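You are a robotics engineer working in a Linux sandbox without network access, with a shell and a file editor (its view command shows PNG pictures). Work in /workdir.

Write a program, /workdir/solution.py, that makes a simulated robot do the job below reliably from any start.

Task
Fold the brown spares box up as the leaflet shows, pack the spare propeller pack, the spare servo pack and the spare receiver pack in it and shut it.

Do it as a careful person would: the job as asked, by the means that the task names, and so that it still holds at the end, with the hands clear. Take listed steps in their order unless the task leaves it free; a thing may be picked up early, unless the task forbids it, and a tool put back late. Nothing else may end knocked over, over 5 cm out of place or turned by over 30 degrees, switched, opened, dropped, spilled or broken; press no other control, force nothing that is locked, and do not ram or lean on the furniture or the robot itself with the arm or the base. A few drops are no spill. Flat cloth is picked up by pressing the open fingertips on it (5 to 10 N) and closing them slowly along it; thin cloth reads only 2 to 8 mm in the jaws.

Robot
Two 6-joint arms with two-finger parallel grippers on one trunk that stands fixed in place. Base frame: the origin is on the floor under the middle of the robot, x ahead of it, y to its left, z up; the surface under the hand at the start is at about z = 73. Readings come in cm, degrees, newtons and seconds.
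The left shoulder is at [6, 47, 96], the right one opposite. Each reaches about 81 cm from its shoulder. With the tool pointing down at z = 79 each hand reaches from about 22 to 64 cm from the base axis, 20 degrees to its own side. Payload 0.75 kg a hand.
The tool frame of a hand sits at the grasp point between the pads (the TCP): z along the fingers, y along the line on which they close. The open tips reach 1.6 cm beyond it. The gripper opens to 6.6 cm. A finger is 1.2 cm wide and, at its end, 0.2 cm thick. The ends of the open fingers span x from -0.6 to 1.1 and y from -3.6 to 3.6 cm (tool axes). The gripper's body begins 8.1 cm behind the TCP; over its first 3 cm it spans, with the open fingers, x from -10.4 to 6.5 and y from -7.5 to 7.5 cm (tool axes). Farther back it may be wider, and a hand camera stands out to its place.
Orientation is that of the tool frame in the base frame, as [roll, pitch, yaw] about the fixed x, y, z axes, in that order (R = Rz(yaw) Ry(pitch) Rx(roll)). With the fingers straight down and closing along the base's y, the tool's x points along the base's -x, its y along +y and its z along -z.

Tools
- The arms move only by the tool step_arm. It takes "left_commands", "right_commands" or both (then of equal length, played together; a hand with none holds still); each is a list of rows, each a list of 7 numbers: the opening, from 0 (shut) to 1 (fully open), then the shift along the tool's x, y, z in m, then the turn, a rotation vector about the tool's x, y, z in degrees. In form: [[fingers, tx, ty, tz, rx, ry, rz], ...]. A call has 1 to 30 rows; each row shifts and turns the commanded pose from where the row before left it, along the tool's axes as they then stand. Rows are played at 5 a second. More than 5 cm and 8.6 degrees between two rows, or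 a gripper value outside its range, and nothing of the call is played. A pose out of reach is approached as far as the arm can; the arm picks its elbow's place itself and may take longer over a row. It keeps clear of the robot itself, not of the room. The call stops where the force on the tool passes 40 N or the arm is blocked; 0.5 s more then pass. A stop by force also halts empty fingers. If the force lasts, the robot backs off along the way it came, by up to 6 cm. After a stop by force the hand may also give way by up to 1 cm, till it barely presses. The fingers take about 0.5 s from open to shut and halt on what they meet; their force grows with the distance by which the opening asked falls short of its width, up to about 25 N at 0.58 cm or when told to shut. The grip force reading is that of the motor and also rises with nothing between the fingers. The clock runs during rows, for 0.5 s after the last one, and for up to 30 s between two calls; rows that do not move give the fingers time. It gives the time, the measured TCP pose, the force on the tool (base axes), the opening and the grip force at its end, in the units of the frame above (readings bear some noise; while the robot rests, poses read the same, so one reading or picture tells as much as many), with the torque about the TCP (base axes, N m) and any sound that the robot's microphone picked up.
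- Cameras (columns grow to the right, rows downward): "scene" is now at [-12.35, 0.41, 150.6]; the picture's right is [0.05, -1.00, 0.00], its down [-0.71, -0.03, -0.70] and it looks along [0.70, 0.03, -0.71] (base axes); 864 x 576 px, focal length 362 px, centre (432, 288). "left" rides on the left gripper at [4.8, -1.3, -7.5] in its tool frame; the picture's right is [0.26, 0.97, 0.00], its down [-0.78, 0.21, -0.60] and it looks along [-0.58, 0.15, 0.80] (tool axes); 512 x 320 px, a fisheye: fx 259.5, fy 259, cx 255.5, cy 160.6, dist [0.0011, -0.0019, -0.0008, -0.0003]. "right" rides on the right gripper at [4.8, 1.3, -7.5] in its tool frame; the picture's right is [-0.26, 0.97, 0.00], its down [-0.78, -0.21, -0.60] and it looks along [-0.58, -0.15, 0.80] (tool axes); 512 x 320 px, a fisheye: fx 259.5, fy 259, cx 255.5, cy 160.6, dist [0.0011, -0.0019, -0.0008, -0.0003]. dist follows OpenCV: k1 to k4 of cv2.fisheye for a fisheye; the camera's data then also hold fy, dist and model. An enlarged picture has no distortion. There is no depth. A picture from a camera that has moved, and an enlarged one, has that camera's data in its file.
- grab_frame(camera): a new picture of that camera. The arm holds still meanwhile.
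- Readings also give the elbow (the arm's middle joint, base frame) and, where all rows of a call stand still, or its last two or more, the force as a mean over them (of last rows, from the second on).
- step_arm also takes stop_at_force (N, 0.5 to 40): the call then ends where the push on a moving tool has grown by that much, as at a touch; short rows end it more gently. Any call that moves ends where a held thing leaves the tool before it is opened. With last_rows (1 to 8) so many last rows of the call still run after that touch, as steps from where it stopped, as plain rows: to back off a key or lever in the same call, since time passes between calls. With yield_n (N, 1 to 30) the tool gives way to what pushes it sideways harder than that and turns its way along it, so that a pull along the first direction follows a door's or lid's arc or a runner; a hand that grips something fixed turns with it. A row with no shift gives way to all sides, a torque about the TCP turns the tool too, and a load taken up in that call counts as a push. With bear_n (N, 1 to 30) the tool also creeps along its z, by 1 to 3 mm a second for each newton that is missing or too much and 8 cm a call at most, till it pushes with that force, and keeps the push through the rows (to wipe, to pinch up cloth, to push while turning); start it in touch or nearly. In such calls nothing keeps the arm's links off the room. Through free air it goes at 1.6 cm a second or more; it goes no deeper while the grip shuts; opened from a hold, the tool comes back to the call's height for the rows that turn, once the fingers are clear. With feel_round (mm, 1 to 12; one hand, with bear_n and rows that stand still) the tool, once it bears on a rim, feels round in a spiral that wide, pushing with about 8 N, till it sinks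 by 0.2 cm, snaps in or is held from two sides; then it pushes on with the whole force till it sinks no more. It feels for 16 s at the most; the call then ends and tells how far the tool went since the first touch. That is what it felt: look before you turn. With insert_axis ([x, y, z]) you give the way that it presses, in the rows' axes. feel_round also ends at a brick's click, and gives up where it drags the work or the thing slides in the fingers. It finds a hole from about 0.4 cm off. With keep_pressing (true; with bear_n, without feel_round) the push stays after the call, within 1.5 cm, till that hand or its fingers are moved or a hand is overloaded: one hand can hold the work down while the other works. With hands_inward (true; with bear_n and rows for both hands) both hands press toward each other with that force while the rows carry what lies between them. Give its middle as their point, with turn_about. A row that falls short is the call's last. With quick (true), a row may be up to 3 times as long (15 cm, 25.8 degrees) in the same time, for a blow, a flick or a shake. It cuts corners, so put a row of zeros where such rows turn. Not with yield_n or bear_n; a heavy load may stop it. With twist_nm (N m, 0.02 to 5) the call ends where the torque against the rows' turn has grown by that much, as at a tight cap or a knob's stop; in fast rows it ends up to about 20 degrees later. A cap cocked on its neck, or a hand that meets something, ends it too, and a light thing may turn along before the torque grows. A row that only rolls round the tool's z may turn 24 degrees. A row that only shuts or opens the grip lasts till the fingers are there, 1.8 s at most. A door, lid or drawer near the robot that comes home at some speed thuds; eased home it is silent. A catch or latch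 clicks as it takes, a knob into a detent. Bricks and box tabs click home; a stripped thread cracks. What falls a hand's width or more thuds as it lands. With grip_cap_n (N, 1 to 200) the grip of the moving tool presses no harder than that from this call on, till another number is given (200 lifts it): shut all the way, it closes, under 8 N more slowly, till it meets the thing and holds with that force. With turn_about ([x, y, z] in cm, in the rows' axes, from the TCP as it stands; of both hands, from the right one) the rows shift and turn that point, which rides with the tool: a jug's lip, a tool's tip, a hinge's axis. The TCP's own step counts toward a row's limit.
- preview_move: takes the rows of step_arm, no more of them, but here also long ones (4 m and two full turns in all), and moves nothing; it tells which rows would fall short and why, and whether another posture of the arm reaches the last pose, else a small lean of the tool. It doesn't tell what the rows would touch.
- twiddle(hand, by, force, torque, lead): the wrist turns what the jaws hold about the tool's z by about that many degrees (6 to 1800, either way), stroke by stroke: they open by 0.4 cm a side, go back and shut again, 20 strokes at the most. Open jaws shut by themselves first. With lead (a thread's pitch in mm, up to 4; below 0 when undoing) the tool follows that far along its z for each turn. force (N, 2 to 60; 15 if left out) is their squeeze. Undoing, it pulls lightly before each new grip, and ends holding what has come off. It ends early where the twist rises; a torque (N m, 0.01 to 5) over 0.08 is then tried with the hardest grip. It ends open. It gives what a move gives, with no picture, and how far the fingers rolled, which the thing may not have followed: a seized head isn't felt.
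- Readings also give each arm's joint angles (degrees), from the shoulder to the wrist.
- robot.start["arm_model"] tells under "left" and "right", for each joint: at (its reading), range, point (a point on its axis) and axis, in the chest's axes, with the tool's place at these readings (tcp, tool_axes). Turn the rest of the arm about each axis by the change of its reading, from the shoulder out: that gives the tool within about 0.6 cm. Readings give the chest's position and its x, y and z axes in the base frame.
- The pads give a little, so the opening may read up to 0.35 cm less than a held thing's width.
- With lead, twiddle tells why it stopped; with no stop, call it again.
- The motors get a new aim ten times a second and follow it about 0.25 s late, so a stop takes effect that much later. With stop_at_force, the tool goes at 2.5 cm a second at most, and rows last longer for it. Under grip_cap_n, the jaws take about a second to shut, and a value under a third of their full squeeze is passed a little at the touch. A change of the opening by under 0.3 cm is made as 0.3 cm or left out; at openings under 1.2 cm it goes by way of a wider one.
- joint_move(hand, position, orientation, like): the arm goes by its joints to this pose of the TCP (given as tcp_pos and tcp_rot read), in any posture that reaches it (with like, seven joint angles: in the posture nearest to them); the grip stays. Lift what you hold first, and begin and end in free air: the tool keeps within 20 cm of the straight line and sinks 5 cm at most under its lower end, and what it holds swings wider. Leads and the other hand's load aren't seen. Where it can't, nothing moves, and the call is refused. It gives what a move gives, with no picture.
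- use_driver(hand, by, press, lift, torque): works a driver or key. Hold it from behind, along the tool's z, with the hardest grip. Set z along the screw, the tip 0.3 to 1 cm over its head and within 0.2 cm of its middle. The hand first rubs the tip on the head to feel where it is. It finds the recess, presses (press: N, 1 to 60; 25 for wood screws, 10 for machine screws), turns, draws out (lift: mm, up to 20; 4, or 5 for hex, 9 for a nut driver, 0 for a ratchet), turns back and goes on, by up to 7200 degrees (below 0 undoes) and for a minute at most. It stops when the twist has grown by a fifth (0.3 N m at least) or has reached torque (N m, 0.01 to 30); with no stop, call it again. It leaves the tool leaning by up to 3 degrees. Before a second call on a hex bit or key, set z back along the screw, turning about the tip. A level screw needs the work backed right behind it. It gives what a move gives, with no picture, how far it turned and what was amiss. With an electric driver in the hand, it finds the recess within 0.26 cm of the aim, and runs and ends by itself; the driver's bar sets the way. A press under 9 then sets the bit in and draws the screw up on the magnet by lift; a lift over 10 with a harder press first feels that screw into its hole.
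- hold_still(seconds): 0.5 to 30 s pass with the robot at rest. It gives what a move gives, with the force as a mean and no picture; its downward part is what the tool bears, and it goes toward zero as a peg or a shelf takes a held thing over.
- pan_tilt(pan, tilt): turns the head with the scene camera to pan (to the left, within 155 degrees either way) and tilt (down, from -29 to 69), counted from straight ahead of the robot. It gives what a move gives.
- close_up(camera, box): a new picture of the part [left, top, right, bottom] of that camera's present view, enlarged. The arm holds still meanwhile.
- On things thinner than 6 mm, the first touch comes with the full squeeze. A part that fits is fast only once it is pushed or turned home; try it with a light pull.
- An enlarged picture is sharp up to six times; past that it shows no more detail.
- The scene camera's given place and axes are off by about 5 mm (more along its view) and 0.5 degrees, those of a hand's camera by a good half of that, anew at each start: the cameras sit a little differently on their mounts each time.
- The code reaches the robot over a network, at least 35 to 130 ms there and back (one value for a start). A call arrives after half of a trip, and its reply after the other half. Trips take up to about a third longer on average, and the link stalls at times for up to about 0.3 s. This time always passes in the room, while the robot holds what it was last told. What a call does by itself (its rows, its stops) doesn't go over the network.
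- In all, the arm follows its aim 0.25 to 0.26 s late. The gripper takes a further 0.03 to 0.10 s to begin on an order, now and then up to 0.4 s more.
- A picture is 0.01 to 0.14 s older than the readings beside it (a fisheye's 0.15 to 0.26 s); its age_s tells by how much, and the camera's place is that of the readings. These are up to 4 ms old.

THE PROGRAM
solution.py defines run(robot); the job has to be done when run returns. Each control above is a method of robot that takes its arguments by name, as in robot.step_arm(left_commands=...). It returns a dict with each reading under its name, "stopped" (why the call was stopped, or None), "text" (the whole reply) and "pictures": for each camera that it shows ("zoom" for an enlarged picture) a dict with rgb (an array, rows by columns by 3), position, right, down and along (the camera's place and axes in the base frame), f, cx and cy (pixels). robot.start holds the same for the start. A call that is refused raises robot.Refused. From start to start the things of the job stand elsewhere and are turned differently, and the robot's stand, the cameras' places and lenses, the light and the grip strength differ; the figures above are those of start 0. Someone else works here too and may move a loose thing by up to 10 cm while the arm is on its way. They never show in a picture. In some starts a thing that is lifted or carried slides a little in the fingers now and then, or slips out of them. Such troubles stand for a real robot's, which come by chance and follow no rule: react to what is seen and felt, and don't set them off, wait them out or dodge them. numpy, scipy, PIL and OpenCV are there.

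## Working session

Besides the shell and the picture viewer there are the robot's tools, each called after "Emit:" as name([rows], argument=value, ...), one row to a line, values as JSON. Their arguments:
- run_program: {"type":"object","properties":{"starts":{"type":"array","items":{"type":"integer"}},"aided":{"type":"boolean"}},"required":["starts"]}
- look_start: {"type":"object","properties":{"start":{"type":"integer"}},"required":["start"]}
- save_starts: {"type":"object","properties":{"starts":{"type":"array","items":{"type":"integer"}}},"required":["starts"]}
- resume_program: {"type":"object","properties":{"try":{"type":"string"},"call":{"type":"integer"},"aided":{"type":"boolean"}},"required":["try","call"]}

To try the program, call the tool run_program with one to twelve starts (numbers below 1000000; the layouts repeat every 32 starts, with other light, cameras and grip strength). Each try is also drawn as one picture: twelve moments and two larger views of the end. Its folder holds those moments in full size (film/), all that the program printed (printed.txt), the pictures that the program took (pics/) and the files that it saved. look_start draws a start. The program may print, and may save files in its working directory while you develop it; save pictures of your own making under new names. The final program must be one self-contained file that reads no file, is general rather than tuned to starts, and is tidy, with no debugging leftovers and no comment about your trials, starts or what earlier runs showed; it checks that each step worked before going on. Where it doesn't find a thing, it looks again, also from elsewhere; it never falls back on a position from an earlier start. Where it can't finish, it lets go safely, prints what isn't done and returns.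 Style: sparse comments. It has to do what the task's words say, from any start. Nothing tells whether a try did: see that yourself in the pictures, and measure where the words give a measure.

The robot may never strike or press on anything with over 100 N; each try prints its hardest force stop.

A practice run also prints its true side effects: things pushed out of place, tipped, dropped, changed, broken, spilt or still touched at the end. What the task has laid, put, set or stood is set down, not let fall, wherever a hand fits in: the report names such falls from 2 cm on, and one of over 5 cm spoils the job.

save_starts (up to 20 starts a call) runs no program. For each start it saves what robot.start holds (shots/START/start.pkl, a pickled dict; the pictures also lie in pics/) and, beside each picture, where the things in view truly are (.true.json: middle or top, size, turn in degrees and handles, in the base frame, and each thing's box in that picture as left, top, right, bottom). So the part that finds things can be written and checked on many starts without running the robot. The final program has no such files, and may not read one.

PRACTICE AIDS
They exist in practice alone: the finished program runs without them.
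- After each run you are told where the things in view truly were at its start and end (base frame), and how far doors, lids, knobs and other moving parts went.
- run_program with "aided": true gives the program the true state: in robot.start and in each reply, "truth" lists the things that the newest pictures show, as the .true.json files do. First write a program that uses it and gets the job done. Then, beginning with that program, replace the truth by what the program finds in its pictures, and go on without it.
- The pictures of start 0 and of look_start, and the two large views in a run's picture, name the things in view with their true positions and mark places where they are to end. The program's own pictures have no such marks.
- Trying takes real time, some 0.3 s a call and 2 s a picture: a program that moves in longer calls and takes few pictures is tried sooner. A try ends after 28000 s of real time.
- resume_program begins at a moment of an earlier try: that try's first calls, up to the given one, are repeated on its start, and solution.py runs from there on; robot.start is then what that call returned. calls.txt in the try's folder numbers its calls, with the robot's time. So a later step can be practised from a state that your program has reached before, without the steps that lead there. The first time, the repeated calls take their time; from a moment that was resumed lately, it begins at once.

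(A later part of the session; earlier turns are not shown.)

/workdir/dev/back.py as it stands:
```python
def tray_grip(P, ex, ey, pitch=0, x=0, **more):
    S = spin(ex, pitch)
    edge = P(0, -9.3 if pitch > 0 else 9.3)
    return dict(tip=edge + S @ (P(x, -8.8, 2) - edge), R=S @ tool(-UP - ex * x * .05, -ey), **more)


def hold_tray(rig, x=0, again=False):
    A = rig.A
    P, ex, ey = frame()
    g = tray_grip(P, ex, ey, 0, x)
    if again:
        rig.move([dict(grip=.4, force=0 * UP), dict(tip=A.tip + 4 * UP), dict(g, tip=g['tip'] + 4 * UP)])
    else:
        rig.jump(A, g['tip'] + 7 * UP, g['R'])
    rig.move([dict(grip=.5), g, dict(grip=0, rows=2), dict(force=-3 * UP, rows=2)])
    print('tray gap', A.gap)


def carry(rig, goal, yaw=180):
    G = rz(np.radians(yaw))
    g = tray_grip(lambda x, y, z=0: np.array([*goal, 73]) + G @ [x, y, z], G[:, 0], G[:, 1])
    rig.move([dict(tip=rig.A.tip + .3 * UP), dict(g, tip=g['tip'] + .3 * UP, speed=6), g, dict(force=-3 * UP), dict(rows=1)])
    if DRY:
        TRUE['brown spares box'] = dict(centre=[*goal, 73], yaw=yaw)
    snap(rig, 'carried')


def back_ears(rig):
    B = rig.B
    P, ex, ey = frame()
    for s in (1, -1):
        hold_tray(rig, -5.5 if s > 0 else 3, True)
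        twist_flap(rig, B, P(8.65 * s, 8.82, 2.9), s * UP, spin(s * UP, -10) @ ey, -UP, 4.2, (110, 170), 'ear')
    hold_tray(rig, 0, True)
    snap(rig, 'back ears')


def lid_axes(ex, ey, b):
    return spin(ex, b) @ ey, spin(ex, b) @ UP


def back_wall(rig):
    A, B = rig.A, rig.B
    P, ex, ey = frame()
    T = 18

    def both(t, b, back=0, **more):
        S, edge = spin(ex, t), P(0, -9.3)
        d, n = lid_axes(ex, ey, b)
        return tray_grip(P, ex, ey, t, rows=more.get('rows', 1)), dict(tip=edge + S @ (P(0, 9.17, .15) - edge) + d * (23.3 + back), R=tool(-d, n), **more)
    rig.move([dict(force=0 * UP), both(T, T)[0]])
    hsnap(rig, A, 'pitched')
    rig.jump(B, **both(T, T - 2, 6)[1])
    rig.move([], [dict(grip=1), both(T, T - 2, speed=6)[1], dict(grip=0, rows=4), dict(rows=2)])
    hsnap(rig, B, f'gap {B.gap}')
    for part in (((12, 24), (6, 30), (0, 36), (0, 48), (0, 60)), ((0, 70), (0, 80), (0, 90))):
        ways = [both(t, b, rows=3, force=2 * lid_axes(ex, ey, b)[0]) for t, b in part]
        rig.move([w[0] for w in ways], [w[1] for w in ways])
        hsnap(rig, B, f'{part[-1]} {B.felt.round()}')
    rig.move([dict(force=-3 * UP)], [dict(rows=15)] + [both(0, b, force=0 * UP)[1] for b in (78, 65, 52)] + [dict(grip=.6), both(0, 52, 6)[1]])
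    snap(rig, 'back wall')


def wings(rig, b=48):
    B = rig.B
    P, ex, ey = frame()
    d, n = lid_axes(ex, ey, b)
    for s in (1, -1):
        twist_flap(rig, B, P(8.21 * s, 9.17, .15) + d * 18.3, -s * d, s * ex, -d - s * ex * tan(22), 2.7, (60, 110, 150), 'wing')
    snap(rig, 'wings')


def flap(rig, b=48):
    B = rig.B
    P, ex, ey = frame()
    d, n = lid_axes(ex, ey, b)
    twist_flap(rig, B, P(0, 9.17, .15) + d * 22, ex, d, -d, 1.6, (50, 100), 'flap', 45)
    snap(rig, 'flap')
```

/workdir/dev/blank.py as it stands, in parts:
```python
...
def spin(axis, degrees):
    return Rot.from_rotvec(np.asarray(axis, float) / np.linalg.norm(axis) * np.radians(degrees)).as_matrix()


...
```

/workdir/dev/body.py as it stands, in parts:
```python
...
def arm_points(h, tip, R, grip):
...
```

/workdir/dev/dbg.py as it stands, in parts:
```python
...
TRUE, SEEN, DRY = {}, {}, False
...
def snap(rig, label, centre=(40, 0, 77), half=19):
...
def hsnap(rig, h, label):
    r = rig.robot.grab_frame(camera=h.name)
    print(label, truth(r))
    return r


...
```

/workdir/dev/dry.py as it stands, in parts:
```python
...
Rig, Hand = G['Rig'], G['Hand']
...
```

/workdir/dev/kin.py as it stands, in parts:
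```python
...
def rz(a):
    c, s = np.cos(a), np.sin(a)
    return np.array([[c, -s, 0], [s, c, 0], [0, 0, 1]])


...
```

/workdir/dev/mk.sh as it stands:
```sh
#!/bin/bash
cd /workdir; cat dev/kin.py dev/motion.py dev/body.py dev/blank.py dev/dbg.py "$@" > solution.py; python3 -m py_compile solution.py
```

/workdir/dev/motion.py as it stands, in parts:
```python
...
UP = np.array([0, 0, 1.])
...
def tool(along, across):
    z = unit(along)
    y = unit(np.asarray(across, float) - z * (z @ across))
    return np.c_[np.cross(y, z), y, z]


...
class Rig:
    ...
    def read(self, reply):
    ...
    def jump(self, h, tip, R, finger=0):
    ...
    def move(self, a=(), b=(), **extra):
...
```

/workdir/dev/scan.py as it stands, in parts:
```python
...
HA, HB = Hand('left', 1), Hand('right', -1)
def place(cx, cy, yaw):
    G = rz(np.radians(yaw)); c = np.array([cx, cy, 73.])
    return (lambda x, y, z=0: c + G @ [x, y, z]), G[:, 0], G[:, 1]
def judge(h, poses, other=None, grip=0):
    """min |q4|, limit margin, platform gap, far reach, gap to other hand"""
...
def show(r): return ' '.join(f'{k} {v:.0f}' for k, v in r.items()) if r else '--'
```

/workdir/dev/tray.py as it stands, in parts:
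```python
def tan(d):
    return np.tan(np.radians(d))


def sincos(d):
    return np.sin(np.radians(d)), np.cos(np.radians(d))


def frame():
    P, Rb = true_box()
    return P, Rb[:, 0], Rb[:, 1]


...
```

View /tmp/m.png

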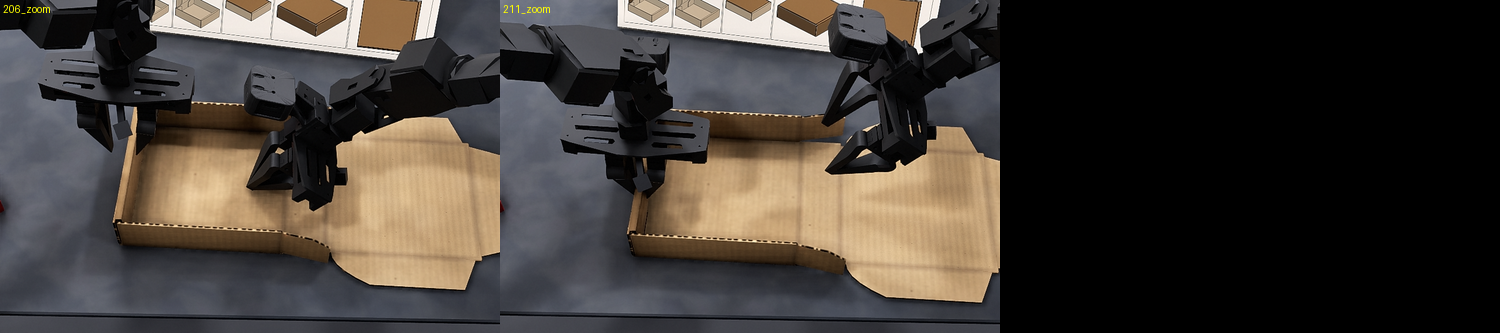

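```bash
cd /workdir && python3 - <<'E'
s=open('dev/back.py').read()
i=s.index("def carry"); j=s.index("def back_ears")
s=s[:i]+'''def carry(rig, goal, yaw=180):
    A = rig.A
    for _ in range(3):
        P, ex, ey = frame()
        G = rz(np.radians(yaw)) @ np.c_[ex, ey, UP].T
        if np.linalg.norm(P(0, 0)[:2] - goal) < .6 and G[0, 0] > .999:
            break
        tip = np.array([*goal, 73]) + G @ (A.tip - P(0, 0))
        rig.move([dict(tip=A.tip + .7 * UP, force=0 * UP), dict(tip=tip + .7 * UP, R=G @ A.R, speed=5), dict(tip=tip), dict(force=-3 * UP), dict(rows=1)])
        if DRY:
            TRUE['brown spares box'] = dict(centre=[*goal, 73], yaw=yaw)
        snap(rig, 'carried')


'''+s[j:]
i=s.index("def wings"); j=s.index("def flap")
s=s[:i]+'''def wings(rig, rest=47, which=(1, -1), top=150):
    B = rig.B
    for s in which:
        P, ex, ey = frame()

        def pose(b, a, back=0, **more):
            d, n = lid_axes(ex, ey, b + (b - rest) / 5)
            hinge = P(8.21 * s, 9.17, .15) + 4.71 * lid_axes(ex, ey, b)[0] + 14 * d
            tilt = np.interp(a, [50, 150], [8, 35])
            S = spin(-s * d, a)
            d2, n2 = lid_axes(ex, ey, 70)
            along = -d2 - s * ex * tan(tilt)
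            return dict(tip=hinge + S @ (s * ex * 2.8) + back * d2, R=S @ tool(along, n2), **more)
        rig.jump(B, **pose(rest, 0, 7))
        rig.move([dict(force=-7 * UP)], [dict(grip=1), pose(rest, 0, speed=6), pose(57, 0, speed=6), pose(66, 0, speed=6, grip=.4), dict(grip=0, rows=2), dict(rows=2)])
        hsnap(rig, B, f'gap {B.gap}')
        done = 0
        for goal in (50, 100, top):
            rig.move([], [pose(66, a) for a in np.linspace(done, goal, 5)[1:]] + [dict(rows=1)])
            done = goal
            hsnap(rig, B, f'wing {goal} gap {B.gap} F {B.felt.round()} {rig.last[B.name + "_moment"]}')
        snap(rig, 'held', P(0, 14, 14))
        rig.robot.hold_still(seconds=3)
        rig.move([], [pose(66, a) for a in np.linspace(done, done - 55, 5)[1:]] + [dict(grip=.4), dict(rows=2), pose(66, done - 55, 7)])
        snap(rig, 'wing free', P(0, 14, 14))


'''+s[j:]
s=s.replace("def back_ears(rig):","def back_ears(rig, which=(1, -1)):").replace("""    P, ex, ey = frame()
    for s in (1, -1):
        hold_tray(rig, -5.5""","""    for s in which:
        P, ex, ey = frame()
        hold_tray(rig, -5.5""")
open('dev/back.py','w').write(s)
E
cat > dev/r.py <<'E'

def run(robot):
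    rig = Rig(robot)
    snap(rig, 'start')
    rig.move([], [dict(tip=rig.B.tip + 10 * UP + [0, -8, 0])])
    hold_tray(rig)
    carry(rig, (36.5, 1))
    back_ears(rig)
    back_wall(rig)
E
dev/mk.sh dev/tray.py dev/back.py dev/r.py; python3 dev/dry.py 36.5,1,180 'hold_tray(rig);back_wall(rig);wings(rig)'|tail -13
```

```text
j A q1<34 q3 0>0 q4 62..62 q5 -50..-50 | d 6.5 plat 16.1 low 17.0 far 44
m A q1<41 q3 0>0 q4 53..62 q5 -50..-50 | d 6.5 plat 16.1 low 10.0 far 45
m A q1<41 q3 0>-24 q4 33..53 q5 -50..-26 | d 9.9 plat 16.1 low 8.2 far 45
j B q1<27 q3 68>68 q4 83..83 q5 -65..-65 | d 40.7 plat 16.1 low 9.2 far 45
m B q1<30 q3 68>78 q4 77..83 q5 -68..-65 | d 35.6 plat 16.1 low 7.5 far 45
m A q1<41 q3 -20>0 q4 35..53 q5 -50..-30 B q1<27 q3 78>33 q4 51..75 q5 -66..10 | d 22.8 plat 16.1 low 8.4 far 45
m A q1<41 q3 0>0 q4 53..53 q5 -50..-50 B q1<29 q3 28>0 q4 55..87 q5 17..52 | d 9.5 plat 16.1 low 10.0 far 45
m A q1<41 q3 0>0 q4 53..53 q5 -50..-50 B q1<29 q3 0>43 q4 52..87 q5 -9..52 | d 9.5 plat 16.1 low 10.0 far 45
j B q1<-18 q3 12>12 q4 45..45 q5 39..39 | d 26.1 plat 9.7 low 25.9 far 22
m A q1<41 q3 0>0 q4 53..53 q5 -50..-50 B q1<-3 q3 12>7 q4 30..45 q5 39..53 | d 19.4 plat 4.7 low 10.0 far 45
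m B q1<3 q3 6>4 q4 39..49 q5 60..105 | d 16.4 plat 7.6 low 23.3 far 25
m B q1<16 q3 3>3 q4 51..73 q5 113..154 | d 13.5 plat 8.8 low 25.4 far 32
STUCK the right arm is at the end of a joint [ 46.  26.  80.  15.  91. 178.]
```

```bash
cd /workdir && cat > /tmp/s.py <<'E'
exec(open('dev/scan.py').read())
for cx,cy in ((36.5,1),(39,1),(39,5)):
  P,ex,ey=place(cx,cy,180)
  g=tray_grip(P,ex,ey); other=cKDTree(arm_points(HA,g['tip'],g['R'],.15)[0])
  for beta in (50,60,70,80):
    out=[]
    for s in (1,-1):
      for flip in (1,-1):
        def pose(b,a,back=0):
            d,n=lid_axes(ex,ey,b); hinge=P(8.21*s,9.17,.15)+18.7*d
            tilt=np.interp(a,[50,150],[8,35]); S=spin(-s*d,a); d2,n2=lid_axes(ex,ey,beta)
            return hinge+S@(s*ex*2.8)+back*d2, S@tool(-d2-s*ex*tan(tilt),n2*flip)
        poses=[pose(47,0,7),pose(47,0),pose((47+beta)/2,0)]+[pose(beta,a) for a in range(0,151,10)]+[pose(beta,a) for a in (130,110,95)]+[pose(beta,95,7)]
        out.append(f's{s} f{flip}: '+show(judge(HB,poses,other)))
    print(cx,cy,beta,' | '.join(out))
E
python3 /tmp/s.py
```

```text
36.5 1 50 s1 f1: q4 25 lim 18 plat 4 far 39 d 20 | s1 f-1: -- | s-1 f1: q4 16 lim 39 plat 13 far 56 d 18 | s-1 f-1: q4 16 lim 4 plat 17 far 51 d 20
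36.5 1 60 s1 f1: q4 24 lim 2 plat 5 far 37 d 17 | s1 f-1: q4 23 lim 5 plat 3 far 42 d 13 | s-1 f1: q4 33 lim 39 plat 13 far 56 d 13 | s-1 f-1: --
36.5 1 70 s1 f1: -- | s1 f-1: q4 29 lim 32 plat 4 far 42 d 8 | s-1 f1: q4 50 lim 33 plat 14 far 56 d 8 | s-1 f-1: --
36.5 1 80 s1 f1: -- | s1 f-1: q4 39 lim 19 plat 5 far 42 d 3 | s-1 f1: -- | s-1 f-1: --
39 1 50 s1 f1: q4 27 lim 18 plat 7 far 41 d 20 | s1 f-1: -- | s-1 f1: q4 17 lim 35 plat 15 far 59 d 18 | s-1 f-1: q4 17 lim 2 plat 20 far 54 d 20
39 1 60 s1 f1: q4 26 lim 3 plat 7 far 40 d 17 | s1 f-1: q4 25 lim 0 plat 3 far 45 d 13 | s-1 f1: q4 33 lim 34 plat 16 far 58 d 13 | s-1 f-1: --
39 1 70 s1 f1: -- | s1 f-1: q4 31 lim 28 plat 4 far 45 d 8 | s-1 f1: q4 50 lim 28 plat 16 far 58 d 8 | s-1 f-1: --
39 1 80 s1 f1: -- | s1 f-1: q4 40 lim 15 plat 5 far 45 d 3 | s-1 f1: -- | s-1 f-1: --
39 5 50 s1 f1: q4 23 lim 13 plat 7 far 41 d 20 | s1 f-1: -- | s-1 f1: q4 20 lim 33 plat 15 far 59 d 18 | s-1 f-1: q4 20 lim -3 plat 20 far 54 d 20
39 5 60 s1 f1: q4 23 lim -2 plat 7 far 40 d 17 | s1 f-1: q4 23 lim 10 plat 3 far 45 d 13 | s-1 f1: q4 37 lim 31 plat 16 far 58 d 13 | s-1 f-1: --
39 5 70 s1 f1: -- | s1 f-1: q4 31 lim 25 plat 4 far 45 d 8 | s-1 f1: q4 54 lim 18 plat 16 far 58 d 8 | s-1 f-1: --
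39 5 80 s1 f1: -- | s1 f-1: q4 41 lim 5 plat 5 far 45 d 3 | s-1 f1: -- | s-1 f-1: --
```

```bash
cd /workdir && sed -i 's/R=S @ tool(along, n2), \*\*more)/R=S @ tool(along, -s * n2), **more)/' dev/back.py && cat > dev/r.py <<'E'

def run(robot):
    rig = Rig(robot)
    snap(rig, 'start')
    rig.move([], [dict(tip=rig.B.tip + 10 * UP + [0, -8, 0])])
    hold_tray(rig)
    carry(rig, (36.5, 2))
    back_ears(rig)
    back_wall(rig)
    wings(rig)
E
dev/mk.sh dev/tray.py dev/back.py dev/r.py; python3 dev/dry.py 36.5,2,180 'hold_tray(rig);back_wall(rig);wings(rig)'|tail -13
```

```text
m A q1<40 q3 0>0 q4 52..52 q5 -50..-50 B q1<30 q3 0>43 q4 51..88 q5 -8..52 | d 9.5 plat 16.1 low 10.0 far 45
j B q1<-17 q3 11>11 q4 45..45 q5 -138..-138 | d 26.1 plat 9.6 low 25.8 far 22
m A q1<40 q3 0>0 q4 52..52 q5 -50..-50 B q1<-2 q3 11>6 q4 29..45 q5 -138..-125 | d 19.4 plat 3.7 low 10.0 far 45
m B q1<5 q3 5>4 q4 39..49 q5 -117..-73 | d 16.3 plat 7.9 low 23.3 far 25
m B q1<19 q3 2>3 q4 52..75 q5 -65..-25 | d 8.7 plat 8.8 low 24.9 far 32
m B q1<31 q3 4>21 q4 78..94 q5 -21..6 | d 8.2 plat 12.9 low 22.5 far 42
m B q1<31 q3 19>2 q4 72..93 q5 -30..3 | d 7.9 plat 11.7 low 23.1 far 41
j B q1<27 q3 22>22 q4 78..78 q5 15..15 | d 26.5 plat 27.3 low 25.8 far 46
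m A q1<40 q3 0>0 q4 52..52 q5 -50..-50 B q1<36 q3 22>22 q4 69..78 q5 14..24 | d 19.3 plat 16.1 low 10.0 far 56
m B q1<37 q3 21>15 q4 77..78 q5 -18..18 | d 16.2 plat 24.1 low 23.3 far 55
m B q1<38 q3 13>-3 q4 80..83 q5 -54..-23 | d 8.6 plat 23.3 low 25.4 far 49
m B q1<33 q3 -6>-31 q4 50..77 q5 -74..-58 | d 8.2 plat 13.7 low 22.5 far 41
m B q1<36 q3 -28>-1 q4 53..90 q5 -73..-51 | d 7.9 plat 14.7 low 23.1 far 43
```

Emit:
resume_program(try="043_start1", call=169, aided=true)

```text
start 1: the program ran to its end; ended at 382 s after 71 calls; force stops 0; side effects: spares box front is still touched; spares box inner is still touched; picture: runs/045_start1/film.png
truly, at the start (base frame, cm): brown spares box middle [43.8, 7.8, 73.1], turned -174.0 degrees; spare propeller pack middle [42.7, -34.8, 73.9], turned -165.0 degrees; brown spares box inside top [43.8, 7.6, 73.3], turned -174.0 degrees; spare servo pack middle [37.0, 32.9, 74.0], turned 39.0 degrees; spare receiver pack middle [47.3, 41.4, 74.0], turned 45.0 degrees; brown spares box inner wall middle [42.1, 24.6, 73.1], turned to 0.0 degrees (shut 90.0, open 0.0); brown spares box wall top middle [42.4, 22.0, 73.1], turned to -0.0 degrees (shut 90.0, open 0.0); brown spares box front wall middle [42.6, 19.3, 73.1], turned to -0.0 degrees (shut 90.0, open 0.0); brown spares box left front ear middle [53.6, 20.6, 73.1], turned to -0.0 degrees (shut 90.0, open 0.0); brown spares box right front ear middle [31.7, 18.4, 73.1], turned to -0.0 degrees (shut 90.0, open 0.0); brown spares box right back ear middle [34.0, -4.7, 73.1], turned to 0.0 degrees (shut 90.0, open 0.0); brown spares box left side middle [54.8, 8.9, 73.1], turned to 0.0 degrees (shut 90.0, open 0.0); brown spares box right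 side middle [32.8, 6.7, 73.1], turned to 0.0 degrees (shut 90.0, open 0.0); brown spares box right lid wing middle [36.1, -15.9, 73.1], turned to 0.0 degrees (shut 90.0, open 0.0); brown spares box back wall middle [44.9, -3.7, 73.1], turned to -0.0 degrees (shut 90.0, open 0.0); brown spares box lid middle [46.0, -14.6, 73.1], turned to 0.0 degrees (shut 90.0, open 0.0)
truly, at the end (base frame, cm): brown spares box middle [35.4, 1.8, 73.1], turned 175.0 degrees; spare propeller pack middle [42.7, -35.5, 73.9], turned -164.0 degrees; brown spares box inside top [35.4, 1.7, 73.3], turned 175.0 degrees; spare servo pack middle [37.0, 32.9, 74.0], turned 39.0 degrees; spare receiver pack middle [47.3, 41.4, 74.0], turned 45.0 degrees; brown spares box inner wall middle [36.2, 10.3, 75.7], turned to 101.8 degrees (shut 90.0, open 0.0); brown spares box front wall middle [36.3, 11.0, 75.5], turned to 89.7 degrees (shut 90.0, open 0.0); brown spares box wall top middle [36.3, 10.6, 77.9], turned to 78.6 degrees (shut 90.0, open 0.0); brown spares box left side middle [44.1, 1.0, 75.5], turned to 88.7 degrees (shut 90.0, open 0.0); brown spares box right side middle [26.8, 2.6, 75.5], turned to 90.2 degrees (shut 90.0, open 0.0); brown spares box left back ear middle [40.6, -7.6, 75.6], turned to 89.4 degrees (shut 90.0, open 0.0); brown spares box right back ear middle [28.6, -6.4, 75.5], turned to 90.1 degrees (shut 90.0, open 0.0); brown spares box back wall middle [34.4, -9.7, 73.1], turned to 0.0 degrees (shut 90.0, open 0.0); brown spares box left lid wing middle [43.3, -21.9, 73.2], turned to 0.3 degrees (shut 90.0, open 0.0); brown spares box lid middle [33.3, -20.6, 73.1], turned to -0.0 degrees (shut 90.0, open 0.0); brown spares box lid flap middle [32.3, -31.1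, 73.2], turned to 0.4 degrees (shut 90.0, open 0.0)
truly, parts that move: brown spares box inner wall turns from 90 (shut) to 0 (open) degrees: 0 at the start, 0 to 101.8 on the way, 101.8 at the end; brown spares box wall top turns from 90 (shut) to 0 (open) degrees: -0 at the start, -0 to 80.1 on the way, 78.6 at the end; brown spares box front wall turns from 90 (shut) to 0 (open) degrees: -0 at the start, -0 to 90.5 on the way, 89.7 at the end; brown spares box left front ear turns from 90 (shut) to 0 (open) degrees: -0 at the start, -0 to 90 on the way, 89.6 at the end; brown spares box right front ear turns from 90 (shut) to 0 (open) degrees: -0 at the start, -0 to 89.8 on the way, 89.6 at the end; brown spares box right back ear turns from 90 (shut) to 0 (open) degrees: 0 at the start, -10.9 to 157.4 on the way, 90.1 at the end; brown spares box left side turns from 90 (shut) to 0 (open) degrees: 0 at the start, 0 to 90.6 on the way, 88.7 at the end; brown spares box right side turns from 90 (shut) to 0 (open) degrees: 0 at the start, 0 to 90.3 on the way, 90.2 at the end
start box 39.9,5.8,177 rs=89 ls=89 fw=90 top=80 iw=99 rbe=-11 lbe=-13
tray gap 0.9
carried box 37.8,1.9,177 
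carried box 36.5,1.9,180 
tray gap 0.92
ear 110 F [-0. -3.  0.] box 36.5,2.0,-180 iw=101 rbe=97
ear 170 F [ 0. -2.  2.] box 36.4,1.8,-179 t1 rbe=157
ear free box 36.2,1.9,180 rfe=90 rbe=90
tray gap 0.88
ear 110 F [-5. -8.  2.] box 36.1,1.6,178 ls=91 lfe=90 lbe=100
ear 170 F [-6. -8.  4.] box 36.3,1.8,179 ls=89 lbe=155
ear free box 36.2,1.8,179 lbe=90
tray gap 0.95
back ears box 36.1,1.8,178 
pitched box 34.9,2.2,174 t10 bw=-2
gap 0.0 box 34.9,2.3,174 t9 
(0, 60) [-3. -4. -0.] box 35.5,1.9,174 t1 bw=1
(0, 90) [-3. -6. -2.] box 35.5,1.9,174 t1 
back wall box 35.4,1.9,175 
gap 0.0 box 35.4,1.8,175 
wing 50 gap 0.0 F [-2. -4. -1.] [0.05, 0.0, 0.05] box 35.4,1.8,175 
wing 100 gap 0.0 F [-3. -5. -1.] [0.04, -0.06, 0.08] box 35.4,1.8,175 
wing 150 gap 0.0 F [ 0. -1.  1.] [0.05, -0.08, 0.04] box 35.4,1.8,175 
held box 35.4,1.8,175 
wing free box 35.4,1.8,175 
gap 0.0 box 35.4,1.8,175 
wing 50 gap 0.0 F [ 6.  4. -2.] [-0.03, 0.06, -0.08] box 35.4,1.8,175 
wing 100 gap 0.0 F [7. 7. 0.] [-0.03, 0.05, -0.07] box 35.4,1.8,175 
wing 150 gap 0.0 F [ 3.  5. -1.] [0.02, 0.05, -0.11] box 35.4,1.8,175 
held box 35.4,1.8,175 
wing free box 35.4,1.8,175
```

```bash
cd /workdir
grep -n "close_up" runs/045_start1/calls.txt | tail -9; python3 - <<'E'
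s=open('dev/back.py').read()
i=s.index("def back_wall"); j=s.index("def wings")
s=s[:i]+'''def back_wall(rig):
    A, B = rig.A, rig.B
    P, ex, ey = frame()
    R = tool(-ey * tan(35) - UP, -ey)

    def under(y, z, gap=6.6, **more):
        return dict(tip=P(0, y, z), R=R, finger=-1, grip=gap / 6.6, **more)

    def held(b, back=0, gap=0, **more):
        d, n = lid_axes(ex, ey, b)
        return dict(tip=P(0, 9.17, .15) + d * (23.3 + back), R=tool(-d, n), grip=gap / 6.6, **more)
    rig.jump(B, P(0, 36.3, 8), R, -1)
    rig.move([], [under(36.3, .9, speed=6), dict(rows=1)])
    rig.move([dict(force=0 * UP), tray_grip(P, ex, ey, 16), dict(rows=1)])
    hsnap(rig, B, 'pitched')
    rig.move([], [under(32.8, .9, speed=5)])

    def lifted(b, gap):
        sn, cs = sincos(b)
        return under(9.17 + 23.3 * cs, 23.3 * sn, gap, speed=8)
    rig.move([dict(rows=2), tray_grip(P, ex, ey, 0, rows=6), dict(force=-5 * UP)], [lifted(b, 6.6) for b in (10, 20)])
    hsnap(rig, B, 'b20')
    rig.move([], [lifted(b, g) for b, g in ((30, 5), (40, 3), (50, 1.5))] + [held(55), dict(rows=3)])
    hsnap(rig, B, f'gap {B.gap}')
    for part in ((65, 75), (83, 90)):
        rig.move([], [held(b, force=2 * lid_axes(ex, ey, b)[0]) for b in part] + [dict(rows=1)])
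        hsnap(rig, B, f'{part[-1]} {B.felt.round()}')
    rig.move([], [dict(rows=15)] + [held(b, force=0 * UP) for b in (78, 65, 52)] + [held(50, 0, 4), held(50, 6, 4)])
    snap(rig, 'back wall', P(0, 14, 14))


'''+s[j:]
open('dev/back.py','w').write(s)
E
cat > dev/r.py <<'E'

def run(robot):
    rig = Rig(robot)
    snap(rig, 'start')
    rig.A.grip = 0
    back_wall(rig)
    wings(rig)
E
dev/mk.sh dev/tray.py dev/back.py dev/r.py; python3 dev/dry.py 36.5,2,180 'hold_tray(rig);back_wall(rig)'|tail -9
```

```text
171:171 238.9 s close_up
176:176 248.8 s close_up
178:178 250.7 s close_up
203:203 314.7 s close_up
214:214 336.2 s close_up
224:224 350.8 s close_up
227:227 359.1 s close_up
237:237 373.2 s close_up
240:240 381.5 s close_up
j B q1<12 q3 51>51 q4 47..47 q5 -33..-33 | d 32.0 plat 16.1 low 12.9 far 44
m B q1<25 q3 52>62 q4 40..46 q5 -49..-35 | d 32.0 plat 16.1 low 5.8 far 46
m A q1<40 q3 0>-20 q4 34..52 q5 -50..-28 | d 32.6 plat 16.1 low 8.5 far 45
m B q1<26 q3 63>66 q4 38..40 q5 -48..-46 | d 32.8 plat 16.1 low 5.8 far 46
m A q1<40 q3 -20>0 q4 34..52 q5 -50..-28 B q1<24 q3 64>54 q4 39..43 q5 -43..-27 | d 26.8 plat 16.1 low 6.8 far 45
m B q1<12 q3 52>42 q4 44..51 q5 -24..-0 | d 24.2 plat 16.1 low 13.9 far 44
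m B q1<13 q3 36>12 q4 52..66 q5 8..39 | d 17.5 plat 18.3 low 23.6 far 36
m B q1<30 q3 8>0 q4 71..88 q5 43..52 | d 9.5 plat 20.5 low 30.3 far 33
m B q1<30 q3 0>46 q4 51..88 q5 -13..52 | d 9.5 plat 17.2 low 20.0 far 43
```

```bash
cd /workdir && python3 - <<'E'
s=open('dev/back.py').read()
s=s.replace("""    rig.move([dict(force=0 * UP), tray_grip(P, ex, ey, 16), dict(rows=1)])
""","""    flat, S = dict(tip=A.tip, R=A.R), spin(ex, 16)
    rig.move([dict(force=0 * UP), dict(tip=P(0, -9.3) + S @ (A.tip - P(0, -9.3)), R=S @ A.R), dict(rows=1)])
""").replace("[dict(rows=2), tray_grip(P, ex, ey, 0, rows=6), dict(force=-5 * UP)]","[dict(rows=2), dict(flat, rows=6), dict(force=-5 * UP)]")
open('dev/back.py','w').write(s)
E
dev/mk.sh dev/tray.py dev/back.py dev/r.py
```

```text
(no output)
```

Emit:
resume_program(try="045_start1", call=203, aided=true)

```text
start 1: the program ran to its end; ended at 383 s after 43 calls; force stops 0; side effects: spares box front is still touched; spares box inner is still touched; picture: runs/046_start1/film.png
truly, at the start (base frame, cm): brown spares box middle [43.8, 7.8, 73.1], turned -174.0 degrees; spare propeller pack middle [42.7, -34.8, 73.9], turned -165.0 degrees; brown spares box inside top [43.8, 7.6, 73.3], turned -174.0 degrees; spare servo pack middle [37.0, 32.9, 74.0], turned 39.0 degrees; spare receiver pack middle [47.3, 41.4, 74.0], turned 45.0 degrees; brown spares box inner wall middle [42.1, 24.6, 73.1], turned to 0.0 degrees (shut 90.0, open 0.0); brown spares box wall top middle [42.4, 22.0, 73.1], turned to -0.0 degrees (shut 90.0, open 0.0); brown spares box front wall middle [42.6, 19.3, 73.1], turned to -0.0 degrees (shut 90.0, open 0.0); brown spares box left front ear middle [53.6, 20.6, 73.1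], turned to -0.0 degrees (shut 90.0, open 0.0); brown spares box right front ear middle [31.7, 18.4, 73.1], turned to -0.0 degrees (shut 90.0, open 0.0); brown spares box right back ear middle [34.0, -4.7, 73.1], turned to 0.0 degrees (shut 90.0, open 0.0); brown spares box left side middle [54.8, 8.9, 73.1], turned to 0.0 degrees (shut 90.0, open 0.0); brown spares box right side middle [32.8, 6.7, 73.1], turned to 0.0 degrees (shut 90.0, open 0.0); brown spares box right lid wing middle [36.1, -15.9, 73.1], turned to 0.0 degrees (shut 90.0, open 0.0); brown spares box back wall middle [44.9, -3.7, 73.1], turned to -0.0 degrees (shut 90.0, open 0.0); brown spares box lid middle [46.0, -14.6, 73.1], turned to 0.0 degrees (shut 90.0, open 0.0)
truly, at the end (base frame, cm): brown spares box middle [35.5, 2.3, 73.1], turned 176.0 degrees; spare propeller pack middle [42.7, -35.5, 73.9], turned -164.0 degrees; brown spares box inside top [35.5, 2.1, 73.3], turned 176.0 degrees; spare servo pack middle [37.0, 32.9, 74.0], turned 39.0 degrees; spare receiver pack middle [47.3, 41.4, 74.0], turned 45.0 degrees; brown spares box inner wall middle [36.1, 10.8, 75.7], turned to 101.4 degrees (shut 90.0, open 0.0); brown spares box front wall middle [36.1, 11.4, 75.5], turned to 89.7 degrees (shut 90.0, open 0.0); brown spares box wall top middle [36.1, 11.1, 77.9], turned to 79.0 degrees (shut 90.0, open 0.0); brown spares box left side middle [44.2, 1.7, 75.5], turned to 88.7 degrees (shut 90.0, open 0.0); brown spares box right side middle [26.9, 2.8, 75.5], turned to 90.2 degrees (shut 90.0, open 0.0); brown spares box left back ear middle [41.0, -6.9, 75.6], turned to 89.4 degrees (shut 90.0, open 0.0); brown spares box right back ear middle [29.0, -6.1, 75.5], turned to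 90.1 degrees (shut 90.0, open 0.0); brown spares box back wall middle [34.8, -9.0, 74.2], turned to 25.3 degrees (shut 90.0, open 0.0); brown spares box left lid wing middle [44.2, -19.8, 79.2], turned to 0.3 degrees (shut 90.0, open 0.0); brown spares box lid middle [34.2, -18.8, 79.0], turned to 1.3 degrees (shut 90.0, open 0.0); brown spares box lid flap middle [33.6, -28.2, 83.8], turned to 1.4 degrees (shut 90.0, open 0.0)
truly, parts that move: brown spares box inner wall turns from 90 (shut) to 0 (open) degrees: 0 at the start, 0 to 101.8 on the way, 101.4 at the end; brown spares box wall top turns from 90 (shut) to 0 (open) degrees: -0 at the start, -0 to 80.1 on the way, 79 at the end; brown spares box front wall turns from 90 (shut) to 0 (open) degrees: -0 at the start, -0 to 90.5 on the way, 89.7 at the end; brown spares box left front ear turns from 90 (shut) to 0 (open) degrees: -0 at the start, -0 to 90 on the way, 89.6 at the end; brown spares box right front ear turns from 90 (shut) to 0 (open) degrees: -0 at the start, -0 to 90 on the way, 89.6 at the end; brown spares box right back ear turns from 90 (shut) to 0 (open) degrees: 0 at the start, -10.9 to 157.4 on the way, 90.1 at the end; brown spares box left side turns from 90 (shut) to 0 (open) degrees: 0 at the start, 0 to 90.6 on the way, 88.7 at the end; brown spares box right side turns from 90 (shut) to 0 (open) degrees: 0 at the start, 0 to 90.3 on the way, 90.2 at the end
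start box 36.1,1.8,178 rs=90 ls=89 fw=90 top=79 iw=102 rbe=90 lbe=90
pitched box 35.6,2.3,176 t7 
b20 box 35.6,2.3,176 t4 rfe=90 lfe=90 lid=8
gap 0.18 box 35.5,2.4,176 t5 lid=15
75 [-5. -5. -2.] box 35.5,2.3,176 t4 
90 [-5. -7. -3.] box 35.5,2.3,176 t4 
back wall box 35.5,2.3,176 bw=25 lid=1
gap 0.0 box 35.5,2.3,176 
wing 50 gap 0.0 F [-2. -4. -0.] [0.04, -0.01, 0.04] box 35.5,2.3,176 
wing 100 gap 0.0 F [-3. -5. -1.] [0.04, -0.05, 0.07] box 35.5,2.3,176 
wing 150 gap 0.0 F [ 0. -2.  0.] [0.01, -0.09, 0.07] box 35.5,2.3,176 
held box 35.5,2.3,176 
wing free box 35.5,2.3,176 
gap 0.0 box 35.5,2.3,176 
wing 50 gap 0.0 F [ 2.  1. -2.] [0.07, 0.01, -0.07] box 35.5,2.3,176 
wing 100 gap 0.0 F [ 6.  7. -0.] [-0.01, 0.06, -0.08] box 35.5,2.3,176 
wing 150 gap 0.0 F [ 5.  6. -2.] [-0.02, 0.04, -0.13] box 35.5,2.3,176 
held box 35.5,2.3,176 
wing free box 35.5,2.3,176
```

```bash
cd /workdir && python3 - <<'E'
s=open('dev/back.py').read()
s=s.replace("""        return dict(tip=P(0, 9.17, .15) + d * (23.3 + back), R=tool(-d, n), grip=gap / 6.6, **more)""","""        d2, n2 = lid_axes(ex, ey, min(b, 45 + b / 2))
        return dict(tip=P(0, 9.17, .15) + d * (23.3 + back), R=tool(-d2, n2), grip=gap / 6.6, **more)""")
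s=s.replace("""    for part in ((65, 75), (83, 90)):""","""    for part in ((65, 75, 85), (93, 100), (105, 110)):""")
s=s.replace("""        hsnap(rig, B, f'{part[-1]} {B.felt.round()}')
    rig.move([], [dict(rows=15)] + [held(b, force=0 * UP) for b in (78, 65, 52)]""","""        snap(rig, f'{part[-1]} {B.felt.round()}', P(0, 14, 14))
    rig.move([], [dict(rows=15)] + [held(b, force=0 * UP) for b in (95, 80, 65, 52)]""")
open('dev/back.py','w').write(s)
E
dev/mk.sh dev/tray.py dev/back.py dev/r.py; python3 dev/dry.py 36,2,180 'hold_tray(rig);back_wall(rig)'|tail -4
```

```text
m B q1<11 q3 53>42 q4 44..51 q5 -24..-0 | d 24.2 plat 15.6 low 13.9 far 44
m B q1<23 q3 36>3 q4 51..80 q5 8..49 | d 12.2 plat 17.8 low 23.6 far 35
m B q1<44 q3 1>-3 q4 85..102 q5 52..56 | d 5.5 plat 19.7 low 30.8 far 33
STUCK the right hand cannot reach [36. -1. 96.]
```

Emit:
resume_program(try="045_start1", call=203, aided=true)

```text
start 1: the program crashed; ended at 332 s after 15 calls; force stops 0; side effects: spares box front is still touched; spares box inner is still touched; spares box flap is still touched; picture: runs/047_start1/film.png
truly, at the start (base frame, cm): brown spares box middle [43.8, 7.8, 73.1], turned -174.0 degrees; spare propeller pack middle [42.7, -34.8, 73.9], turned -165.0 degrees; brown spares box inside top [43.8, 7.6, 73.3], turned -174.0 degrees; spare servo pack middle [37.0, 32.9, 74.0], turned 39.0 degrees; spare receiver pack middle [47.3, 41.4, 74.0], turned 45.0 degrees; brown spares box inner wall middle [42.1, 24.6, 73.1], turned to 0.0 degrees (shut 90.0, open 0.0); brown spares box wall top middle [42.4, 22.0, 73.1], turned to -0.0 degrees (shut 90.0, open 0.0); brown spares box front wall middle [42.6, 19.3, 73.1], turned to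 -0.0 degrees (shut 90.0, open 0.0); brown spares box left front ear middle [53.6, 20.6, 73.1], turned to -0.0 degrees (shut 90.0, open 0.0); brown spares box right front ear middle [31.7, 18.4, 73.1], turned to -0.0 degrees (shut 90.0, open 0.0); brown spares box right back ear middle [34.0, -4.7, 73.1], turned to 0.0 degrees (shut 90.0, open 0.0); brown spares box left side middle [54.8, 8.9, 73.1], turned to 0.0 degrees (shut 90.0, open 0.0); brown spares box right side middle [32.8, 6.7, 73.1], turned to 0.0 degrees (shut 90.0, open 0.0); brown spares box right lid wing middle [36.1, -15.9, 73.1], turned to 0.0 degrees (shut 90.0, open 0.0); brown spares box back wall middle [44.9, -3.7, 73.1], turned to -0.0 degrees (shut 90.0, open 0.0); brown spares box lid middle [46.0, -14.6, 73.1], turned to 0.0 degrees (shut 90.0, open 0.0)
truly, at the end (base frame, cm): brown spares box middle [35.5, 2.2, 73.8], turned 175.0 degrees; spare propeller pack middle [42.7, -35.5, 73.9], turned -164.0 degrees; brown spares box inside top [35.4, 2.1, 73.9], turned 175.0 degrees; spare servo pack middle [37.0, 32.9, 74.0], turned 39.0 degrees; spare receiver pack middle [47.3, 41.4, 74.0], turned 45.0 degrees; brown spares box inner wall middle [36.2, 10.8, 75.7], turned to 101.6 degrees (shut 90.0, open 0.0); brown spares box front wall middle [36.2, 11.5, 75.5], turned to 90.4 degrees (shut 90.0, open 0.0); brown spares box lid flap middle [35.0, -3.6, 98.0], turned to -4.0 degrees (shut 90.0, open 0.0); brown spares box wall top middle [36.2, 11.3, 77.9], turned to 78.9 degrees (shut 90.0, open 0.0); brown spares box right front ear middle [30.5, 11.6, 75.5], turned to 89.8 degrees (shut 90.0, open 0.0); brown spares box lid middle [34.8, -5.4, 87.6], turned to 12.6 degrees (shut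 90.0, open 0.0); brown spares box left side middle [44.1, 1.7, 76.1], turned to 88.8 degrees (shut 90.0, open 0.0); brown spares box right side middle [26.9, 3.1, 76.1], turned to 90.3 degrees (shut 90.0, open 0.0); brown spares box left lid wing middle [44.8, -6.2, 87.9], turned to 0.3 degrees (shut 90.0, open 0.0); brown spares box right lid wing middle [24.8, -4.6, 87.9], turned to 0.5 degrees (shut 90.0, open 0.0); brown spares box back wall middle [34.7, -7.0, 76.7], turned to 84.2 degrees (shut 90.0, open 0.0)
truly, parts that move: brown spares box inner wall turns from 90 (shut) to 0 (open) degrees: 0 at the start, 0 to 101.8 on the way, 101.6 at the end; brown spares box wall top turns from 90 (shut) to 0 (open) degrees: -0 at the start, -0 to 78.9 on the way, 78.9 at the end; brown spares box front wall turns from 90 (shut) to 0 (open) degrees: -0 at the start, -0 to 90.5 on the way, 90.4 at the end; brown spares box left front ear turns from 90 (shut) to 0 (open) degrees: -0 at the start, -0 to 90 on the way, 90 at the end; brown spares box right front ear turns from 90 (shut) to 0 (open) degrees: -0 at the start, -0 to 90 on the way, 89.8 at the end; brown spares box right back ear turns from 90 (shut) to 0 (open) degrees: 0 at the start, 0 to 90.2 on the way, 90.2 at the end; brown spares box left side turns from 90 (shut) to 0 (open) degrees: 0 at the start, 0 to 88.8 on the way, 88.8 at the end; brown spares box right side turns from 90 (shut) to 0 (open) degrees: 0 at the start, 0 to 90.3 on the way, 90.3 at the end
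start box 36.1,1.8,178 rs=90 ls=89 lfe=90 fw=90 top=79 iw=102 rbe=90 lbe=90
pitched box 35.6,2.3,176 t7 
b20 box 35.6,2.3,176 t4 rfe=90 lid=8
gap 0.18 box 35.6,2.3,176 t5 lid=15
85 [-5. -6. -3.] box 35.5,2.3,176 t4 
100 [ -6. -10.  -4.] box 35.5,2.2,175 t4 bw=84 lid=13 flap=-4
Traceback (most recent call last):
  File "solution.py", line 724, in run
    back_wall(rig)
    ~~~~~~~~~^^^^^
  File "solution.py", line 680, in back_wall
    rig.move([], [held(b, force=2 * lid_axes(ex, ey, b)[0]) for b in part] + [dict(rows=1)])
    ~~~~~~~~^^^^^^^^^^^^^^^^^^^^^^^^^^^^^^^^^^^^^^^^^^^^^^^^^^^^^^^^^^^^^^^^^^^^^^^^^^^^^^^^
  File "solution.py", line 205, in move
    poses = {h: h.rows(path) for h, path in ((self.A, a), (self.B, b)) if len(path) or h.force.any()}
                ~~~~~~^^^^^^
  File "solution.py", line 145, in rows
    raise Stuck(f'the {self.name} hand cannot reach {np.round(tip)}')
<run_path>.Stuck: the right hand cannot reach [36. -1. 96.]
```

```bash
cd /workdir && python3 - <<'E'
s=open('dev/back.py').read()
s=s.replace("min(b, 45 + b / 2)","min(b, 55 + b / 3)").replace("((65, 75, 85), (93, 100), (105, 110))","((65, 75, 85, 93, 102),)")
s=s.replace("for b in (95, 80, 65, 52)] + [held(50, 0, 4), held(50, 6, 4)])","for b in (90, 78, 65, 52, 44)] + [held(42, 0, 4), held(42, 6, 4)])")
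s=s.replace("def wings(rig, rest=47, which=(1, -1), top=150):\n    B = rig.B\n    for s in which:\n        P, ex, ey = frame()\n","def wings(rig, which=(1, -1), top=150):\n    B = rig.B\n    for s in which:\n        P, ex, ey = frame()\n        rest = TRUE['brown spares box back wall']['now'] + .8 * TRUE['brown spares box lid']['now'] if not DRY else 38\n")
s=s.replace("d, n = lid_axes(ex, ey, b + (b - rest) / 5)","d, n = lid_axes(ex, ey, b + (b - rest) / 4)").replace("pose(57, 0, speed=6), pose(66, 0","pose(48, 0, speed=6), pose(56, 0, speed=6), pose(63, 0").replace("pose(66,","pose(63,")
open('dev/back.py','w').write(s)
E
dev/mk.sh dev/tray.py dev/back.py dev/r.py; python3 dev/dry.py 35.5,2,176 'hold_tray(rig);back_wall(rig);wings(rig)'|tail -15
```

```text
m B q1<7 q3 57>43 q4 39..46 q5 -24..4 | d 24.2 plat 12.8 low 13.9 far 40
m B q1<38 q3 36>0 q4 47..92 q5 13..60 | d 6.1 plat 15.9 low 23.6 far 33
m B q1<38 q3 0>59 q4 46..92 q5 -34..60 | d 6.1 plat 13.5 low 17.5 far 40
j B q1<-21 q3 7>7 q4 39..39 q5 -127..-127 | d 27.4 plat 5.7 low 23.7 far 22
m A q1<40 q3 0>0 q4 52..52 q5 -46..-46 B q1<-3 q3 7>1 q4 22..39 q5 -127..-112 | d 19.6 plat 1.5 low 10.0 far 45
m B q1<4 q3 0>2 q4 38..49 q5 -105..-64 | d 16.7 plat 6.4 low 23.1 far 23
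m B q1<17 q3 1>4 q4 51..73 q5 -57..-20 | d 9.1 plat 7.9 low 24.8 far 30
m B q1<27 q3 6>23 q4 76..89 q5 -16..8 | d 8.6 plat 11.8 low 22.4 far 41
m B q1<27 q3 21>3 q4 70..89 q5 -25..6 | d 8.3 plat 10.1 low 22.8 far 40
j B q1<20 q3 23>23 q4 70..70 q5 14..14 | d 27.9 plat 26.6 low 23.7 far 52
m A q1<40 q3 0>0 q4 52..52 q5 -46..-46 B q1<30 q3 23>22 q4 60..70 q5 12..26 | d 19.6 plat 15.6 low 10.0 far 53
m B q1<31 q3 21>15 q4 71..72 q5 -15..21 | d 16.5 plat 25.7 low 23.1 far 53
m B q1<32 q3 13>-4 q4 74..78 q5 -49..-19 | d 9.0 plat 21.4 low 25.2 far 47
m B q1<29 q3 -7>-33 q4 50..74 q5 -66..-52 | d 8.6 plat 12.1 low 22.4 far 39
m B q1<31 q3 -29>-1 q4 53..86 q5 -66..-46 | d 8.4 plat 13.2 low 22.8 far 41
```

```bash
cd /workdir && cat > dev/r.py <<'E'

def run(robot):
    rig = Rig(robot)
    snap(rig, 'start')
    rig.A.grip = 0
    back_wall(rig)
    carry(rig, (37.5, 3), 181)
    wings(rig)
E
dev/mk.sh dev/tray.py dev/back.py dev/r.py; python3 dev/dry.py 37.5,3,181 'hold_tray(rig);back_wall(rig);wings(rig)'|tail -12|cut -d'|' -f2
```

```text
 d 27.4 plat 8.1 low 23.7 far 27
 d 19.6 plat 1.5 low 10.0 far 46
 d 16.7 plat 7.9 low 23.1 far 27
 d 9.1 plat 9.5 low 24.8 far 33
 d 8.7 plat 13.7 low 22.4 far 44
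 d 8.3 plat 12.5 low 22.8 far 42
 d 27.9 plat 26.6 low 23.7 far 56
 d 19.6 plat 17.0 low 10.0 far 58
 d 16.5 plat 23.2 low 23.1 far 56
 d 9.0 plat 22.4 low 25.2 far 51
 d 8.6 plat 14.6 low 22.4 far 43
 d 8.4 plat 15.7 low 22.8 far 45
```

Emit:
resume_program(try="045_start1", call=203, aided=true)

```text
start 1: the program ran to its end; ended at 390 s after 44 calls; force stops 0; side effects: spares box front is still touched; spares box inner is still touched; picture: runs/048_start1/film.png
truly, at the start (base frame, cm): brown spares box middle [43.8, 7.8, 73.1], turned -174.0 degrees; spare propeller pack middle [42.7, -34.8, 73.9], turned -165.0 degrees; brown spares box inside top [43.8, 7.6, 73.3], turned -174.0 degrees; spare servo pack middle [37.0, 32.9, 74.0], turned 39.0 degrees; spare receiver pack middle [47.3, 41.4, 74.0], turned 45.0 degrees; brown spares box inner wall middle [42.1, 24.6, 73.1], turned to 0.0 degrees (shut 90.0, open 0.0); brown spares box wall top middle [42.4, 22.0, 73.1], turned to -0.0 degrees (shut 90.0, open 0.0); brown spares box front wall middle [42.6, 19.3, 73.1], turned to -0.0 degrees (shut 90.0, open 0.0); brown spares box left front ear middle [53.6, 20.6, 73.1], turned to -0.0 degrees (shut 90.0, open 0.0); brown spares box right front ear middle [31.7, 18.4, 73.1], turned to -0.0 degrees (shut 90.0, open 0.0); brown spares box right back ear middle [34.0, -4.7, 73.1], turned to 0.0 degrees (shut 90.0, open 0.0); brown spares box left side middle [54.8, 8.9, 73.1], turned to 0.0 degrees (shut 90.0, open 0.0); brown spares box right side middle [32.8, 6.7, 73.1], turned to 0.0 degrees (shut 90.0, open 0.0); brown spares box right lid wing middle [36.1, -15.9, 73.1], turned to 0.0 degrees (shut 90.0, open 0.0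); brown spares box back wall middle [44.9, -3.7, 73.1], turned to -0.0 degrees (shut 90.0, open 0.0); brown spares box lid middle [46.0, -14.6, 73.1], turned to 0.0 degrees (shut 90.0, open 0.0)
truly, at the end (base frame, cm): brown spares box middle [37.3, 3.3, 73.1], turned -179.0 degrees; spare propeller pack middle [42.7, -35.5, 73.9], turned -164.0 degrees; brown spares box inside top [37.3, 3.1, 73.3], turned -179.0 degrees; spare servo pack middle [37.0, 32.9, 74.0], turned 39.0 degrees; spare receiver pack middle [47.3, 41.4, 74.0], turned 45.0 degrees; brown spares box front wall middle [37.1, 12.4, 75.5], turned to 89.7 degrees (shut 90.0, open 0.0); brown spares box inner wall middle [37.1, 11.8, 75.7], turned to 101.5 degrees (shut 90.0, open 0.0); brown spares box wall top middle [37.1, 12.1, 77.9], turned to 78.9 degrees (shut 90.0, open 0.0); brown spares box left side middle [46.0, 3.4, 75.5], turned to 88.7 degrees (shut 90.0, open 0.0); brown spares box right side middle [28.7, 3.1, 75.5], turned to 90.2 degrees (shut 90.0, open 0.0); brown spares box left lid wing middle [46.1, -16.3, 82.0], turned to 82.6 degrees (shut 90.0, open 0.0); brown spares box left back ear middle [43.5, -5.5, 75.6], turned to 89.5 degrees (shut 90.0, open 0.0); brown spares box right back ear middle [31.5, -5.7, 75.5], turned to 90.1 degrees (shut 90.0, open 0.0); brown spares box back wall middle [37.5, -7.9, 74.4], turned to 31.6 degrees (shut 90.0, open 0.0); brown spares box lid flap middle [37.9, -26.2, 85.8], turned to -8.2 degrees (shut 90.0, open 0.0); brown spares box lid middle [37.7, -17.2, 80.3], turned to 1.2 degrees (shut 90.0, open 0.0)
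truly, parts that move: brown spares box inner wall turns from 90 (shut) to 0 (open) degrees: 0 at the start, 0 to 101.8 on the way, 101.5 at the end; brown spares box wall top turns from 90 (shut) to 0 (open) degrees: -0 at the start, -0 to 78.9 on the way, 78.9 at the end; brown spares box front wall turns from 90 (shut) to 0 (open) degrees: -0 at the start, -0 to 90.5 on the way, 89.7 at the end; brown spares box left front ear turns from 90 (shut) to 0 (open) degrees: -0 at the start, -0 to 90 on the way, 89.6 at the end; brown spares box right front ear turns from 90 (shut) to 0 (open) degrees: -0 at the start, -0 to 90 on the way, 89.6 at the end; brown spares box right back ear turns from 90 (shut) to 0 (open) degrees: 0 at the start, 0 to 90.2 on the way, 90.1 at the end; brown spares box left side turns from 90 (shut) to 0 (open) degrees: 0 at the start, 0 to 88.8 on the way, 88.7 at the end; brown spares box right side turns from 90 (shut) to 0 (open) degrees: 0 at the start, 0 to 90.3 on the way, 90.2 at the end
start box 36.1,1.8,178 rs=90 ls=89 lfe=90 fw=90 top=79 iw=102 rbe=90 lbe=90
pitched box 35.6,2.3,176 t7 
b20 box 35.6,2.3,176 t4 rfe=90 lid=8
gap 0.18 box 35.5,2.3,176 t5 lid=15
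102 [ -5. -10.  -3.] box 35.5,2.3,176 t4 bw=88 lid=11 flap=-11
back wall box 35.5,2.2,176 lid=2 flap=1
carried box 37.2,3.2,180 
gap 0.0 box 37.2,3.2,180 
wing 50 gap 0.0 F [-3. -4. -0.] [0.02, -0.08, 0.06] box 37.2,3.2,180 
wing 100 gap 0.0 F [-4. -5. -1.] [-0.02, -0.09, 0.12] box 37.2,3.2,180 bw=32
wing 150 gap 0.0 F [-4. -4.  0.] [0.04, -0.08, 0.02] box 37.2,3.2,180 
held box 37.2,3.2,180 
wing free box 37.2,3.2,180 
gap 0.2 box 37.2,3.2,180 lid=7 lw=-2
wing 50 gap 0.2 F [9. 7. 0.] [0.1, 0.16, -0.2] box 37.3,3.2,-180 lw=46
wing 100 gap 0.2 F [ 7.  8. -1.] [0.38, 0.19, -0.21] box 37.1,3.1,179 bw=62 lid=12 lw=98
wing 150 gap 0.2 F [ 5.  6. -1.] [0.11, 0.4, -0.66] box 37.3,3.2,-179 t1 lid=7 lw=144 flap=-20
held box 37.3,3.2,-179 t1 
wing free box 37.3,3.3,-179 bw=32 lid=1 lw=83 flap=-8
```

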